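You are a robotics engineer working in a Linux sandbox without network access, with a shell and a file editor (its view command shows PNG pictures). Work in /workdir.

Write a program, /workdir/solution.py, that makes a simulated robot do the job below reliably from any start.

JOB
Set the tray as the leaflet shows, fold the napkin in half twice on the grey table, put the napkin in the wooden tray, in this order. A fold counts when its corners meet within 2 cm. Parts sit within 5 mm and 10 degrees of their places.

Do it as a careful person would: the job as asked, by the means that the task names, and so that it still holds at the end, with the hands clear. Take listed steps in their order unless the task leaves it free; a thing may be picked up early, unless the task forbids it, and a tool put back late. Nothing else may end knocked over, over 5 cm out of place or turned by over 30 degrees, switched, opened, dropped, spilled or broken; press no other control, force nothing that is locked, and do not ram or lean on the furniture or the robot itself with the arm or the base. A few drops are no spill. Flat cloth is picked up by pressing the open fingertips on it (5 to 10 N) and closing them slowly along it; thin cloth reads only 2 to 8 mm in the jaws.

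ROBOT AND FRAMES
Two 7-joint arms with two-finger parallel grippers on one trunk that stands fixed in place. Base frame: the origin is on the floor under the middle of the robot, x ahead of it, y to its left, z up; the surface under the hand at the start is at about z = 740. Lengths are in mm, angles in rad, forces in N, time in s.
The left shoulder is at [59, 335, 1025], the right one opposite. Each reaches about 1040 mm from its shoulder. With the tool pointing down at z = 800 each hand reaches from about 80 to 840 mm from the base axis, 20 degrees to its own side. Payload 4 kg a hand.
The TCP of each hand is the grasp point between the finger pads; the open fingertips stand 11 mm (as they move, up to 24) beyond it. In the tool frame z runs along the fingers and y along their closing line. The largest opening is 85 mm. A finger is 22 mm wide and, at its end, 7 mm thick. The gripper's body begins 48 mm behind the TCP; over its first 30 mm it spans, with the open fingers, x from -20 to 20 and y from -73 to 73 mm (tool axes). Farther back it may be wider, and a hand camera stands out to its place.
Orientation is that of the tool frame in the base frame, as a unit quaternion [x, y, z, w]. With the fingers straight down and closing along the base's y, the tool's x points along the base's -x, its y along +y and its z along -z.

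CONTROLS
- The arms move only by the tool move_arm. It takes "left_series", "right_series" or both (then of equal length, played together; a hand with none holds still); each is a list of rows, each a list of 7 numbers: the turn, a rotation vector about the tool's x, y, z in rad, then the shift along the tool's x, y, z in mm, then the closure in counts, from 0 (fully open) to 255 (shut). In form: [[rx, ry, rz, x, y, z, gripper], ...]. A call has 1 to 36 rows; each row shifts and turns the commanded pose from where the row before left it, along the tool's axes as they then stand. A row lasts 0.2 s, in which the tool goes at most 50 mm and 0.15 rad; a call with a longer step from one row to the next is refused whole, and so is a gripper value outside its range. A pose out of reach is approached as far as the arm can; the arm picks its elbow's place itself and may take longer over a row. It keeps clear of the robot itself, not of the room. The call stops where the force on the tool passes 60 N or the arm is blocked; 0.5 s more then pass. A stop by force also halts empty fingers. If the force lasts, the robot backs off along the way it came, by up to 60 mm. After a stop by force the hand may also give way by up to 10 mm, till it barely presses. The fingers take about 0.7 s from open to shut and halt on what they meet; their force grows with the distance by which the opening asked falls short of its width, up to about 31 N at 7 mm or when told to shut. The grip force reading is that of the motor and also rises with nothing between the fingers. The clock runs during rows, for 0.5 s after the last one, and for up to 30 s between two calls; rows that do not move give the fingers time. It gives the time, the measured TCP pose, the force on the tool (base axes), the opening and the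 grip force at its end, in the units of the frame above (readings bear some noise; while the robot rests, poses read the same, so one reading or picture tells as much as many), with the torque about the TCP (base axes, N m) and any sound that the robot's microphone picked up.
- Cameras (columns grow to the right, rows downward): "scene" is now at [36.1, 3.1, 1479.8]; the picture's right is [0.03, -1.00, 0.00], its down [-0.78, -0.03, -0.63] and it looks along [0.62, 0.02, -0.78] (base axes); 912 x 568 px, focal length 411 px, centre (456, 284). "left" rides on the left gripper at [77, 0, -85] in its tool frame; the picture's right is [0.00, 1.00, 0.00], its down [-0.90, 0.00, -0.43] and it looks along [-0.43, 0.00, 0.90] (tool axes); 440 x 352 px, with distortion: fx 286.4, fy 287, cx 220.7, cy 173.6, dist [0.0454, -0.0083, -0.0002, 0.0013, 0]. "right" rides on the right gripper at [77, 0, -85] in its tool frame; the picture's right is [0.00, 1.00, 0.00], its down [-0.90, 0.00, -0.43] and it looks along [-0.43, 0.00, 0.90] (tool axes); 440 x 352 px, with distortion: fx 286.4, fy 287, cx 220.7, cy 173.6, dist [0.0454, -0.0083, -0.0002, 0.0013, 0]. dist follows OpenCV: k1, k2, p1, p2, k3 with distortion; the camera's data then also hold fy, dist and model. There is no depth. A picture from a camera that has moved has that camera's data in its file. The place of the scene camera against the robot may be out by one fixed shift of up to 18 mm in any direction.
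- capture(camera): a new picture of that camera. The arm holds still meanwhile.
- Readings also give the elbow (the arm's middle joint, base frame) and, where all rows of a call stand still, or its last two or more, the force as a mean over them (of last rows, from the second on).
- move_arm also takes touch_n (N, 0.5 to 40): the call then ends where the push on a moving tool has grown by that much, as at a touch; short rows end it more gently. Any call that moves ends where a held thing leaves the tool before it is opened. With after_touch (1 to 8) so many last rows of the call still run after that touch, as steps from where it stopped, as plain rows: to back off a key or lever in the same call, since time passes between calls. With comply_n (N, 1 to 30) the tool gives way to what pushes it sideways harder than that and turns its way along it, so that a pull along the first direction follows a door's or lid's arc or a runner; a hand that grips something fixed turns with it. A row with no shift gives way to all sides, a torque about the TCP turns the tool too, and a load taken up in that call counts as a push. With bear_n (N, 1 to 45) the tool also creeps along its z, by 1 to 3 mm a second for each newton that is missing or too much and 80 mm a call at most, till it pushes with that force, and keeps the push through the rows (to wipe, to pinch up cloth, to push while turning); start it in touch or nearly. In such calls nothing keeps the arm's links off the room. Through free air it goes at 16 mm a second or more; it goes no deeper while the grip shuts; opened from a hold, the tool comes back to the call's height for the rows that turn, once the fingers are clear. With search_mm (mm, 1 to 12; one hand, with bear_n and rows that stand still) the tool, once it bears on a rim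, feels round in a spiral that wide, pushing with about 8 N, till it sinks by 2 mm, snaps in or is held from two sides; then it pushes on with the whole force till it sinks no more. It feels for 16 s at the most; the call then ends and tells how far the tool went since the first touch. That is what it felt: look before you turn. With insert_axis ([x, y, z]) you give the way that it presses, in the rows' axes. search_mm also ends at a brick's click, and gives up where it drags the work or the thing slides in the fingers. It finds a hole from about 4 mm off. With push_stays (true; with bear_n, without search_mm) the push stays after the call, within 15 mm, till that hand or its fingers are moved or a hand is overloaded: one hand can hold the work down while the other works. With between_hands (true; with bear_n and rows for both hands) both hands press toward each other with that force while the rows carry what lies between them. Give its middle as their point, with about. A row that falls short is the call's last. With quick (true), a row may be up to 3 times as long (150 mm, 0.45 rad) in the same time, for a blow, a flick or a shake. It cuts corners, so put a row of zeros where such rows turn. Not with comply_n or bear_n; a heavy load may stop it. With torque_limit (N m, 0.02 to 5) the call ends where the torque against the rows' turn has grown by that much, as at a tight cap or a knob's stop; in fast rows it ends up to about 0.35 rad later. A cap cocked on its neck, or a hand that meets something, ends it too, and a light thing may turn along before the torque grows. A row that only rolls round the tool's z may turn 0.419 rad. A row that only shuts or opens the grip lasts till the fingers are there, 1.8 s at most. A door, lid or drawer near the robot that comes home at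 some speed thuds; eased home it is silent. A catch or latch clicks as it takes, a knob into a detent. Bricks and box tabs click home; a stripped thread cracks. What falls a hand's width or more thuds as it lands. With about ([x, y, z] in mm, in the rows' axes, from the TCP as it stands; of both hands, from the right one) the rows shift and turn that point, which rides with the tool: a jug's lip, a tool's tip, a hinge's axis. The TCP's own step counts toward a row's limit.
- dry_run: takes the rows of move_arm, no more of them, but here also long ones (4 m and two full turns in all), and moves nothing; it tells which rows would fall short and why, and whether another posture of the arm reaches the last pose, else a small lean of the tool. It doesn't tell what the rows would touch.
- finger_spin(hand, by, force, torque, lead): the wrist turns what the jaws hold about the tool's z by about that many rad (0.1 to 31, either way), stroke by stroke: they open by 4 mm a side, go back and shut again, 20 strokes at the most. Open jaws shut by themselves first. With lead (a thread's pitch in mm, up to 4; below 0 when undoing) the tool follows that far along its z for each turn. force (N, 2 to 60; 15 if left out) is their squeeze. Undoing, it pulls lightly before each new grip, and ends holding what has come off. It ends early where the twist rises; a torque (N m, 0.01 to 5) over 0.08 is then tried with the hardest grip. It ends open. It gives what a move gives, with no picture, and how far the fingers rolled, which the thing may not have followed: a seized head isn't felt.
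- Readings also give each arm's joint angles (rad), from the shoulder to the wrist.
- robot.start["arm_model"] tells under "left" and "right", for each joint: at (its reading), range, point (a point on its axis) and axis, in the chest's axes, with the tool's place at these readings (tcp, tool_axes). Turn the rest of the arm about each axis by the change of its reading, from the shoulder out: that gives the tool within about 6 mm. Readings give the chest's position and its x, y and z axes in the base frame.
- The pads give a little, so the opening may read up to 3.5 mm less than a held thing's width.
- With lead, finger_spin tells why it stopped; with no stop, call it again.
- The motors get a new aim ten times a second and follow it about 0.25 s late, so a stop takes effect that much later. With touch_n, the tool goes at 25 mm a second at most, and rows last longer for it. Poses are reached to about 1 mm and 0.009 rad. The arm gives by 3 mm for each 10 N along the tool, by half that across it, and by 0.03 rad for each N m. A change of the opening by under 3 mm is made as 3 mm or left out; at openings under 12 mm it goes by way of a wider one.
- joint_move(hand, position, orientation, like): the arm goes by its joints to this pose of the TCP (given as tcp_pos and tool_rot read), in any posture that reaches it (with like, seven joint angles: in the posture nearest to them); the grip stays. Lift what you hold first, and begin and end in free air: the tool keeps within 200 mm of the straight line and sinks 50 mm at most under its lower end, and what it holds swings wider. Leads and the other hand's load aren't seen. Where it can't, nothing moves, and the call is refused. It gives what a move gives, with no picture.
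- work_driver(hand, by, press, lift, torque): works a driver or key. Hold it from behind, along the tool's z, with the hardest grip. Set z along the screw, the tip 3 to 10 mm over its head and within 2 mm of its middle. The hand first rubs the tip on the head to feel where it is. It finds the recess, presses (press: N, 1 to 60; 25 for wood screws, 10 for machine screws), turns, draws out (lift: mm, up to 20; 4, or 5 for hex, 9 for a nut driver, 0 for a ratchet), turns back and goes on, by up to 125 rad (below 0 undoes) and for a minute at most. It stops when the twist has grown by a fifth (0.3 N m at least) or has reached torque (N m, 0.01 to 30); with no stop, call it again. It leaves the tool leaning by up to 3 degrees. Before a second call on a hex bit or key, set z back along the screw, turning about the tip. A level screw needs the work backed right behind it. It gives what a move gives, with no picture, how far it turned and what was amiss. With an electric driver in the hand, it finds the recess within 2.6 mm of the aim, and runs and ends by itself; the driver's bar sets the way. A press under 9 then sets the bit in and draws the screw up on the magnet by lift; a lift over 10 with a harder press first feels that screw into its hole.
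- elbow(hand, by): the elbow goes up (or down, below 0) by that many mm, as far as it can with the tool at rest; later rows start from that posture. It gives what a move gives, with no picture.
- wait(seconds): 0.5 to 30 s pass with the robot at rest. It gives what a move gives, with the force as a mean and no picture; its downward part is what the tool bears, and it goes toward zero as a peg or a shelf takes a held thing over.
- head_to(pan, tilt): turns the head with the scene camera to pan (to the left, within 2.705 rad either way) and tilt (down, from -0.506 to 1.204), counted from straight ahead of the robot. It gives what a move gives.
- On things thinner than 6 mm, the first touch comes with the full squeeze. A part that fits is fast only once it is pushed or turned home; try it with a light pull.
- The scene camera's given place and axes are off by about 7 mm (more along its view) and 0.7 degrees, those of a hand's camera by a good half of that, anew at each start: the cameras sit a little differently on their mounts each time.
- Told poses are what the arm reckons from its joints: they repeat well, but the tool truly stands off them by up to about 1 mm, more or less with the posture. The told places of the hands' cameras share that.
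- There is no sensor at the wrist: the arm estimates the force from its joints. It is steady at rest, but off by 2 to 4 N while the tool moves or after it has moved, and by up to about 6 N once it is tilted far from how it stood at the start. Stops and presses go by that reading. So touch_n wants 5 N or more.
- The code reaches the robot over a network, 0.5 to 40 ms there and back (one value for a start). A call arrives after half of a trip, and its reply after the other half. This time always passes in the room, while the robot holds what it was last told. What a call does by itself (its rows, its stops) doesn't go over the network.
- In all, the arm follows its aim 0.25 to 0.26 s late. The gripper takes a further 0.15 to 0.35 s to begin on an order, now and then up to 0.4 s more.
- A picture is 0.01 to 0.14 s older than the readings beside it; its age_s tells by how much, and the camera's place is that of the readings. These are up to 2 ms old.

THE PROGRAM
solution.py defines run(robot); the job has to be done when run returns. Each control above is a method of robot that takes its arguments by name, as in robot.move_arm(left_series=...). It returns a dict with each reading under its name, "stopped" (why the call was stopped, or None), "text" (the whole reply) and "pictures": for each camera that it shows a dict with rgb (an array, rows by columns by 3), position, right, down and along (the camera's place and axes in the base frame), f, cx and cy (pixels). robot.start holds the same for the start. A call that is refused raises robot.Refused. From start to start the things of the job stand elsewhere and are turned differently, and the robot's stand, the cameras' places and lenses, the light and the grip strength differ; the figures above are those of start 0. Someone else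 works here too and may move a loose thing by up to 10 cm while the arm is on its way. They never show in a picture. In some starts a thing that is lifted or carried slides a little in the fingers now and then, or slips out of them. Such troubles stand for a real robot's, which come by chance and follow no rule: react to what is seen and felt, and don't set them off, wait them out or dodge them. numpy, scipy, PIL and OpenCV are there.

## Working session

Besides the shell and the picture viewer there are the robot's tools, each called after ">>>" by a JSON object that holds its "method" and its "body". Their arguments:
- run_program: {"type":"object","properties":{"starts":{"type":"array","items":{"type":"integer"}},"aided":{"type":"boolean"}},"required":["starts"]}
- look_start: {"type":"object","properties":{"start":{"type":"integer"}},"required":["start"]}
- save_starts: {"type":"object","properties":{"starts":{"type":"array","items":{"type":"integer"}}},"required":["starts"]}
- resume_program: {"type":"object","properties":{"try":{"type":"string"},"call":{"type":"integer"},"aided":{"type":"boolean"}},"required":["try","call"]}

Start 0 reads:
clock: 0.0
left_tcp_pos: [501.3, 208.2, 1001.6]
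left_tool_rot: [0.0, 1.0, 0.0, 0.0]
left_force: [0.0, 0.0, 0.0]
left_wrist_torque: [0.0, 0.0, 0.0]
left_gripper_width: 85.2
left_gripper_force: 0.1
left_joint angles: [-0.185, 0.485, -0.703, 1.492, 0.319, 1.281, 2.588]
left_elbow: [248.0, 371.9, 1398.9]
right_tcp_pos: [494.4, -224.0, 994.5]
right_tool_rot: [-0.004, 1.0, 0.0, 0.0]
right_force: [0.0, 0.0, 0.0]
right_wrist_torque: [0.0, 0.0, 0.0]
right_gripper_width: 85.2
right_gripper_force: 0.0
right_joint angles: [-0.403, 0.586, -1.054, 1.539, 0.518, 1.321, 2.438]
right_elbow: [267.1, -427.0, 1378.1]
chest position: [0.1, -0.1, 1024.8]
chest axes: [[1.0, 0.0004, 0.0], [-0.0004, 1.0, 0.0], [0.0, 0.0, 1.0]]
head pan, tilt: [0.033, 0.895]
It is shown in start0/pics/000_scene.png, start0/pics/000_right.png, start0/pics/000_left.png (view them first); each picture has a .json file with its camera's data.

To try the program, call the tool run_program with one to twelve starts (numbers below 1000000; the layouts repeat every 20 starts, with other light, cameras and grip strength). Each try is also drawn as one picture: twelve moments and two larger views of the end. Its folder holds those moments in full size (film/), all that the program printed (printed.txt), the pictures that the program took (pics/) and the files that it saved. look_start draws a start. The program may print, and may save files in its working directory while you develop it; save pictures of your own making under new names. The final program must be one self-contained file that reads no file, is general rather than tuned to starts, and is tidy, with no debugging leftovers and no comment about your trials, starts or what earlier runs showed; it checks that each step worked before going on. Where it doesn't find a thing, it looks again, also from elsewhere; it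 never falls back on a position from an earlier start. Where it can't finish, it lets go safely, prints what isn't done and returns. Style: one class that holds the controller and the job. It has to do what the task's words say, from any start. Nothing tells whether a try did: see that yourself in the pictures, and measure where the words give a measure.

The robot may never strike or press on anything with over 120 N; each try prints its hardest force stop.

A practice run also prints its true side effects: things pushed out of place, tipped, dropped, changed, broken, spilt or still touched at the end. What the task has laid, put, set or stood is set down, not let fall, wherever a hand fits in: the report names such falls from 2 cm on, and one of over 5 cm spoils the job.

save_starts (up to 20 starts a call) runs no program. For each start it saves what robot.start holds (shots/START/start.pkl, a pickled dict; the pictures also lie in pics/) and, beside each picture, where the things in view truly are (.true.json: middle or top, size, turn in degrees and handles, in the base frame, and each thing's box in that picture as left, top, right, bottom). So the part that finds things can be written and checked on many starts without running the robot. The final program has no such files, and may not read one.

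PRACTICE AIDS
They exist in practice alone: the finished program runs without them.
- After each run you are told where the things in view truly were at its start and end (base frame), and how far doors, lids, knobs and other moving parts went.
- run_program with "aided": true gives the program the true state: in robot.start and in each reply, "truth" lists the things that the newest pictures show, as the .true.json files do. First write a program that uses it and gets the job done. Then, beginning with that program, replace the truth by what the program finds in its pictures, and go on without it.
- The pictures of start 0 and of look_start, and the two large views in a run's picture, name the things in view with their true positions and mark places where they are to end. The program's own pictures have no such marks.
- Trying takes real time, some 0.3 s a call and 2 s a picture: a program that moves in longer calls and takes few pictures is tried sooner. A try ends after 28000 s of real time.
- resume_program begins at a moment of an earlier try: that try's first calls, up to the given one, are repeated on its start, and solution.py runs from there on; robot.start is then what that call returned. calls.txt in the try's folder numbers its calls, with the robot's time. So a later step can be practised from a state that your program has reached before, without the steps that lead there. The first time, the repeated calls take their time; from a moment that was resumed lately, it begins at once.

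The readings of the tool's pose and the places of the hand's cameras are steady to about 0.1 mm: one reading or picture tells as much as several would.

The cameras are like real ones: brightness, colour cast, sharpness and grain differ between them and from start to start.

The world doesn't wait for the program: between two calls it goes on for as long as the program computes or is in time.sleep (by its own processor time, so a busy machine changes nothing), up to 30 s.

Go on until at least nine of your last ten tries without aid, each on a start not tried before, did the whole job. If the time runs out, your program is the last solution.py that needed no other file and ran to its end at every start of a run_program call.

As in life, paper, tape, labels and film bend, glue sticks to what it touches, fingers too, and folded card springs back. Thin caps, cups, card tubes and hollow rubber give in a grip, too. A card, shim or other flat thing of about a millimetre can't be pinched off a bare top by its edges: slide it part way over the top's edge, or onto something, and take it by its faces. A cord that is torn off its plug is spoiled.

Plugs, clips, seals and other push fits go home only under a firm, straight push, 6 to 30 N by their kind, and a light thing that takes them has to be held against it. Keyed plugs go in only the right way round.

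```bash
cd /workdir; ls -laR . | head -50; cat start0/pics/*.json; nproc; free -g; python3 -V
```

```text
.:
total 16
drwxr-xr-x  4 agent agent 4096 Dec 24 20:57 .
drwxr-xr-x 22 root  root  4096 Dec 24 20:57 ..
drwxr-xr-x  2 agent agent 4096 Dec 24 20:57 pics
drwxr-xr-x  3 agent agent 4096 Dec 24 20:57 start0

./pics:
total 8
drwxr-xr-x 2 agent agent 4096 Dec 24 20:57 .
drwxr-xr-x 4 agent agent 4096 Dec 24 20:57 ..

./start0:
total 12
drwxr-xr-x 3 agent agent 4096 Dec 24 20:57 .
drwxr-xr-x 4 agent agent 4096 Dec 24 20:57 ..
drwxr-xr-x 2 agent agent 4096 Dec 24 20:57 pics

./start0/pics:
total 1060
drwxr-xr-x 2 agent agent   4096 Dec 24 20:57 .
drwxr-xr-x 3 agent agent   4096 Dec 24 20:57 ..
-rw-r--r-- 1 agent agent    274 Jan  1  1970 000_left.json
-rw-r--r-- 1 agent agent 215685 Jan  1  1970 000_left.png
-rw-r--r-- 1 agent agent    274 Jan  1  1970 000_right.json
-rw-r--r-- 1 agent agent 194813 Jan  1  1970 000_right.png
-rw-r--r-- 1 agent agent    192 Jan  1  1970 000_scene.json
-rw-r--r-- 1 agent agent 649788 Jan  1  1970 000_scene.png
{"position": [424.9, 207.4, 1085.8], "right": [0.0011, 1.0, -0.0012], "down": [0.9035, -0.0005, 0.4287], "along": [0.4287, -0.0015, -0.9035], "f": 286.4, "cx": 220.7, "cy": 173.6, "fy": 287.0, "dist": [0.0454, -0.0083, -0.0002, 0.0013, 0], "model": "radial", "age_s": 0.053}{"position": [417.4, -224.5, 1078.8], "right": [-0.0047, 1.0, -0.0007], "down": [0.9035, 0.0045, 0.4286], "along": [0.4286, 0.0014, -0.9035], "f": 286.4, "cx": 220.7, "cy": 173.6, "fy": 287.0, "dist": [0.0454, -0.0083, -0.0002, 0.0013, 0], "model": "radial", "age_s": 0.046}{"position": [36.1, 3.1, 1479.8], "right": [0.0337, -0.9994, 0.0], "down": [-0.7799, -0.0263, -0.6254], "along": [0.625, 0.0211, -0.7803], "f": 411.1, "cx": 456.0, "cy": 284.0, "age_s": 0.049}2
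               total        used        free      shared  buff/cache   available
Mem:               3           0           3           0           0           3
Swap:              0           0           0
Python 3.13.15
```

View /workdir/start0/pics/000_scene.png

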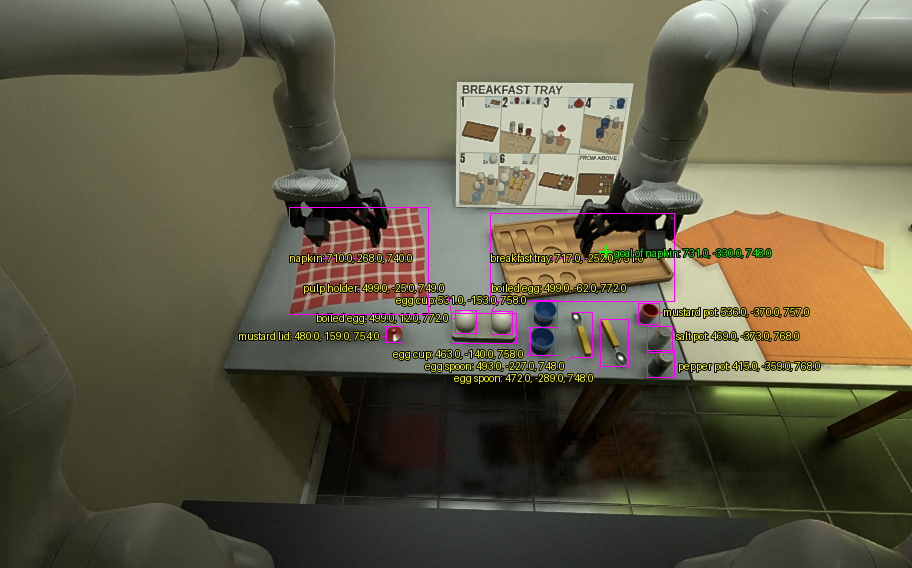

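View /workdir/start0/pics/000_right.png

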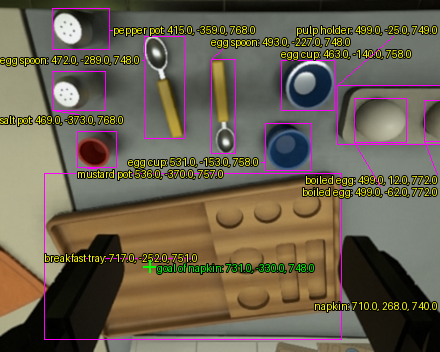

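View /workdir/start0/pics/000_left.png

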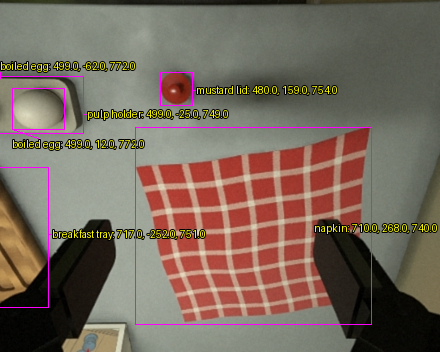

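>>> {"method": "save_starts", "body": {"starts": [0,1,2,3,4,5,6,7,8,9,10,11,12,13,14,15,16,17,18,19]}}

```text
shots/0: start.pkl, pics/000_scene.true.json, pics/000_right.true.json, pics/000_left.true.json
shots/1: start.pkl, pics/000_scene.true.json, pics/000_right.true.json, pics/000_left.true.json
shots/2: start.pkl, pics/000_scene.true.json, pics/000_right.true.json, pics/000_left.true.json
shots/3: start.pkl, pics/000_scene.true.json, pics/000_right.true.json, pics/000_left.true.json
shots/4: start.pkl, pics/000_scene.true.json, pics/000_right.true.json, pics/000_left.true.json
shots/5: start.pkl, pics/000_scene.true.json, pics/000_right.true.json, pics/000_left.true.json
shots/6: start.pkl, pics/000_scene.true.json, pics/000_right.true.json, pics/000_left.true.json
shots/7: start.pkl, pics/000_scene.true.json, pics/000_right.true.json, pics/000_left.true.json
shots/8: start.pkl, pics/000_scene.true.json, pics/000_right.true.json, pics/000_left.true.json
shots/9: start.pkl, pics/000_scene.true.json, pics/000_right.true.json, pics/000_left.true.json
shots/10: start.pkl, pics/000_scene.true.json, pics/000_right.true.json, pics/000_left.true.json
shots/11: start.pkl, pics/000_scene.true.json, pics/000_right.true.json, pics/000_left.true.json
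shots/12: start.pkl, pics/000_scene.true.json, pics/000_right.true.json, pics/000_left.true.json
shots/13: start.pkl, pics/000_scene.true.json, pics/000_right.true.json, pics/000_left.true.json
shots/14: start.pkl, pics/000_scene.true.json, pics/000_right.true.json, pics/000_left.true.json
shots/15: start.pkl, pics/000_scene.true.json, pics/000_right.true.json, pics/000_left.true.json
shots/16: start.pkl, pics/000_scene.true.json, pics/000_right.true.json, pics/000_left.true.json
shots/17: start.pkl, pics/000_scene.true.json, pics/000_right.true.json, pics/000_left.true.json
shots/18: start.pkl, pics/000_scene.true.json, pics/000_right.true.json, pics/000_left.true.json
shots/19: start.pkl, pics/000_scene.true.json, pics/000_right.true.json, pics/000_left.true.json
```

```bash
cd /workdir; ls -R shots | head -30; cat shots/0/pics/*scene*.true.json; python3 -c "
import cv2, scipy, numpy; print(cv2.__version__, scipy.__version__, numpy.__version__)"; pip list 2>/dev/null
```

```text
shots:
0
1
10
11
12
13
14
15
16
17
18
19
2
3
4
5
6
7
8
9

shots/0:
pics
start.pkl

shots/0/pics:
000_left.json
000_left.png
000_left.true.json
{"time_s": 0.0, "things": [{"name": "breakfast tray", "centre": [717.0, -252.0, 751.0], "size": [380.0, 230.0, 22.0], "yaw": 100.0, "tilt": 0, "foot_top_z": [740.0, 762.0], "box": [490, 213, 674, 301]}, {"name": "egg cup", "centre": [463.0, -140.0, 758.0], "size": [48.0, 48.0, 36.0], "yaw": 90.0, "tilt": 0, "foot_top_z": [740.0, 776.0], "box": [530, 327, 555, 355]}, {"name": "boiled egg", "centre": [499.0, 12.0, 772.0], "size": [43.0, 43.0, 56.0], "yaw": 90.0, "tilt": 0, "foot_top_z": [744.0, 800.0], "box": [455, 310, 476, 333]}, {"name": "egg cup", "centre": [531.0, -153.0, 758.0], "size": [48.0, 48.0, 36.0], "yaw": 90.0, "tilt": 0, "foot_top_z": [740.0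, 776.0], "box": [533, 300, 557, 327]}, {"name": "boiled egg", "centre": [499.0, -62.0, 772.0], "size": [43.0, 43.0, 56.0], "yaw": 90.0, "tilt": 0, "foot_top_z": [744.0, 800.0], "box": [491, 311, 512, 334]}, {"name": "egg spoon", "centre": [493.0, -227.0, 748.0], "size": [22.0, 105.0, 16.0], "yaw": -84.0, "tilt": 0, "foot_top_z": [740.0, 756.0], "box": [571, 312, 592, 357]}, {"name": "egg spoon", "centre": [472.0, -289.0, 748.0], "size": [22.0, 105.0, 16.0], "yaw": 102.0, "tilt": 0, "foot_top_z": [740.0, 756.0], "box": [600, 319, 628, 366]}, {"name": "salt pot", "centre": [469.0, -373.0, 768.0], "size": [30.0, 30.0, 57.0], "yaw": -24.0, "tilt": 0, "foot_top_z": [740.0, 797.0], "box": [647, 326, 672, 352]}, {"name": "pepper pot", "centre": [415.0, -359.0, 768.0], "size": [30.0, 30.0, 57.0], "yaw": 13.0, "tilt": 0, "foot_top_z": [740.0, 797.0], "box": [647, 350, 674, 377]}, {"name": "mustard pot", "centre": [536.0, -370.0, 757.0], "size": [35.0, 35.0, 34.0], "yaw": -4.0, "tilt": 0, "foot_top_z": [740.0, 774.0], "box": [638, 303, 659, 324]}, {"name": "mustard lid", "centre": [480.0, 159.0, 754.0], "size": [35.0, 35.0, 28.0], "yaw": 70.0, "tilt": 0, "foot_top_z": [740.0, 768.0], "box": [386, 326, 403, 342]}, {"name": "napkin", "centre": [710.0, 268.0, 740.0], "corners": [[528.0, 395.0, 741.0], [582.0, 97.0, 741.0], [882.0, 146.0, 741.0], [827.0, 444.0, 741.0]], "top_z": 742.0, "own_corners": [[528.0, 395.0, 741.0], [582.0, 97.0, 741.0], [882.0, 146.0, 741.0], [827.0, 444.0, 741.0]], "lies_open": 1.0, "box": [289, 207, 428, 314]}, {"name": "grey table", "top": [747.0, 34.0, 740.0], "size": [907.0, 690.0], "yaw": 90.0}, {"name": "wooden tray", "top": [731.0, -330.0, 748.0], "size": [202.0, 212.0], "yaw": 100.0}, {"name": "pulp holder", "centre": [499.0, -25.0, 749.0], "size":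 [132.0, 60.0, 18.0], "yaw": 90.0, "tilt": 0, "foot_top_z": [740.0, 758.0], "box": [451, 313, 516, 343]}]}4.12.0 1.16.1 2.3.5
```

```bash
cd /workdir; mkdir -p tools view; cat > tools/mont.py <<'E'
import sys, cv2, numpy as np
def mont(ims, cols):
    h=max(i.shape[0] for i in ims); w=max(i.shape[1] for i in ims)
    rows=(len(ims)+cols-1)//cols
    o=np.zeros((rows*h,cols*w,3),np.uint8)
    for k,i in enumerate(ims):
        o[k//cols*h:k//cols*h+i.shape[0],k%cols*w:k%cols*w+i.shape[1]]=i
    return o
if __name__=='__main__':
    out,cols=sys.argv[1],int(sys.argv[2])
    ims=[]
    for f in sys.argv[3:]:
        i=cv2.imread(f); cv2.putText(i,f[-28:],(3,12),0,0.4,(0,255,255),1); ims.append(i)
    cv2.imwrite(out,mont(ims,cols))
E
python3 - <<'E'
import sys; sys.path.insert(0,'tools')
from mont import mont
import cv2
for b in range(0,20,10):
    ims=[]
    for s in range(b,b+10):
        i=cv2.imread(f'shots/{s}/pics/000_scene.png')[40:440,160:760].copy(); cv2.putText(i,str(s),(3,22),0,0.8,(0,255,255),2); ims.append(i)
    cv2.imwrite(f'view/m{b}.png',mont(ims,3))
i=cv2.imread('shots/0/pics/000_scene.png')[70:220,440:650]
cv2.imwrite('view/leaf.png',cv2.resize(i,None,fx=6,fy=6,interpolation=cv2.INTER_CUBIC))
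import pickle
d=pickle.load(open('shots/0/start.pkl','rb'))
for k,v in d.items():
    if k!='pictures': print(k,':',v)
print({k:{a:(b if a!='rgb' else b.shape) for a,b in v.items()} for k,v in d['pictures'].items()})
E
```

```text
stopped : None
text : clock: 0.0
left_tcp_pos: [501.3, 208.2, 1001.6]
left_tool_rot: [0.0, 1.0, 0.0, 0.0]
left_force: [0.0, 0.0, 0.0]
left_wrist_torque: [0.0, 0.0, 0.0]
left_gripper_width: 85.2
left_gripper_force: 0.1
left_joint angles: [-0.185, 0.485, -0.703, 1.492, 0.319, 1.281, 2.588]
left_elbow: [248.0, 371.9, 1398.9]
right_tcp_pos: [494.4, -224.0, 994.5]
right_tool_rot: [-0.004, 1.0, 0.0, 0.0]
right_force: [0.0, 0.0, 0.0]
right_wrist_torque: [0.0, 0.0, 0.0]
right_gripper_width: 85.2
right_gripper_force: 0.0
right_joint angles: [-0.403, 0.586, -1.054, 1.539, 0.518, 1.321, 2.438]
right_elbow: [267.1, -427.0, 1378.1]
chest position: [0.1, -0.1, 1024.8]
chest axes: [[1.0, 0.0004, 0.0], [-0.0004, 1.0, 0.0], [0.0, 0.0, 1.0]]
head pan, tilt: [0.033, 0.895]
clock : 0.0
left_tcp_pos : [501.3, 208.2, 1001.6]
left_tool_rot : [0.0, 1.0, 0.0, 0.0]
left_force : [0.0, 0.0, 0.0]
left_wrist_torque : [0.0, 0.0, 0.0]
left_gripper_width : 85.2
left_gripper_force : 0.1
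left_joint angles : [-0.185, 0.485, -0.703, 1.492, 0.319, 1.281, 2.588]
left_elbow : [248.0, 371.9, 1398.9]
right_tcp_pos : [494.4, -224.0, 994.5]
right_tool_rot : [-0.004, 1.0, 0.0, 0.0]
right_force : [0.0, 0.0, 0.0]
right_wrist_torque : [0.0, 0.0, 0.0]
right_gripper_width : 85.2
right_gripper_force : 0.0
right_joint angles : [-0.403, 0.586, -1.054, 1.539, 0.518, 1.321, 2.438]
right_elbow : [267.1, -427.0, 1378.1]
chest position : [0.1, -0.1, 1024.8]
chest axes : [[1.0, 0.0004, 0.0], [-0.0004, 1.0, 0.0], [0.0, 0.0, 1.0]]
head pan, tilt : [0.033, 0.895]
arm_model : {'left': {'at': [-0.18518, 0.48538, -0.70407, 1.49243, 0.32009, 1.28142, 2.5878], 'range': [[-3.05433, 3.05433], [-2.19911, 2.19911], [-3.05433, 3.05433], [0.03491, 2.53073], [-3.05433, 3.05433], [-2.04204, 2.04204], [-3.05433, 3.05433]], 'point': [[60.0, 330.0, -128.4], [59.0, 335.3, 0.0], [154.3, 359.6, 186.1], [248.1, 372.2, 374.1], [415.3, 261.8, 316.5], [501.6, 208.2, 286.3], [501.5, 208.0, 118.9]], 'axis': [[0.0, 0.0, -1.0], [-0.1841, 0.9829, 0.0], [0.4586, 0.0859, 0.8845], [0.4225, 0.8546, -0.302], [0.8153, -0.5039, -0.2853], [0.5256, 0.8507, -0.0005], [-0.0003, -0.0004, -1.0]], 'slides': [False, False, False, False, False, False, False], 'tcp': [501.4, 208.0, -23.2], 'tool_axes': [[-1.0, -0.0005, 0.0003], [-0.0005, 1.0, -0.0004], [-0.0003, -0.0004, -1.0]]}, 'right': {'at': [-0.40335, 0.58591, -1.05418, 1.53886, 0.51889, 1.32191, 2.43892], 'range': [[-3.05433, 3.05433], [-2.19911, 2.19911], [-3.05433, 3.05433], [0.03491, 2.53073], [-3.05433, 3.05433], [-2.04204, 2.04204], [-3.05433, 3.05433]], 'point': [[60.0, -330.0, -128.4], [57.9, -334.9, 0.0], [162.4, -386.5, 175.3], [266.4, -427.4, 353.6], [416.7, -291.2, 305.3], [494.5, -224.3, 279.2], [494.4, -224.1, 111.8]], 'axis': [[0.0, 0.0, 1.0], [0.3926, 0.9197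, 0.0], [-0.5086, 0.2171, -0.8332], [-0.4724, 0.7386, 0.4809], [-0.7356, -0.631, 0.2464], [-0.651, 0.7591, 0.0003], [0.0003, -0.0001, 1.0]], 'slides': [False, False, False, False, False, False, False], 'tcp': [494.3, -224.1, -30.3], 'tool_axes': [[-1.0, -0.0061, 0.0003], [-0.0061, 1.0, 0.0001], [-0.0003, 0.0001, -1.0]]}}
{'scene': {'position': array([  36.1,    3.1, 1479.8]), 'right': array([ 0.0337, -0.9994,  0.    ]), 'down': array([-0.7799, -0.0263, -0.6254]), 'along': array([ 0.625 ,  0.0211, -0.7803]), 'f': 411.1, 'cx': 456.0, 'cy': 284.0, 'age_s': 0.049, 'rgb': (568, 912, 3)}, 'right': {'position': array([ 417.4, -224.5, 1078.8]), 'right': array([-4.7e-03,  1.0e+00, -7.0e-04]), 'down': array([0.9035, 0.0045, 0.4286]), 'along': array([ 0.4286,  0.0014, -0.9035]), 'f': 286.4, 'cx': 220.7, 'cy': 173.6, 'fy': 287.0, 'dist': array([ 0.0454, -0.0083, -0.0002,  0.0013,  0.    ]), 'model': 'radial', 'age_s': 0.046, 'rgb': (352, 440, 3)}, 'left': {'position': array([ 424.9,  207.4, 1085.8]), 'right': array([ 0.0011,  1.    , -0.0012]), 'down': array([ 9.035e-01, -5.000e-04,  4.287e-01]), 'along': array([ 0.4287, -0.0015, -0.9035]), 'f': 286.4, 'cx': 220.7, 'cy': 173.6, 'fy': 287.0, 'dist': array([ 0.0454, -0.0083, -0.0002,  0.0013,  0.    ]), 'model': 'radial', 'age_s': 0.053, 'rgb': (352, 440, 3)}}
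```

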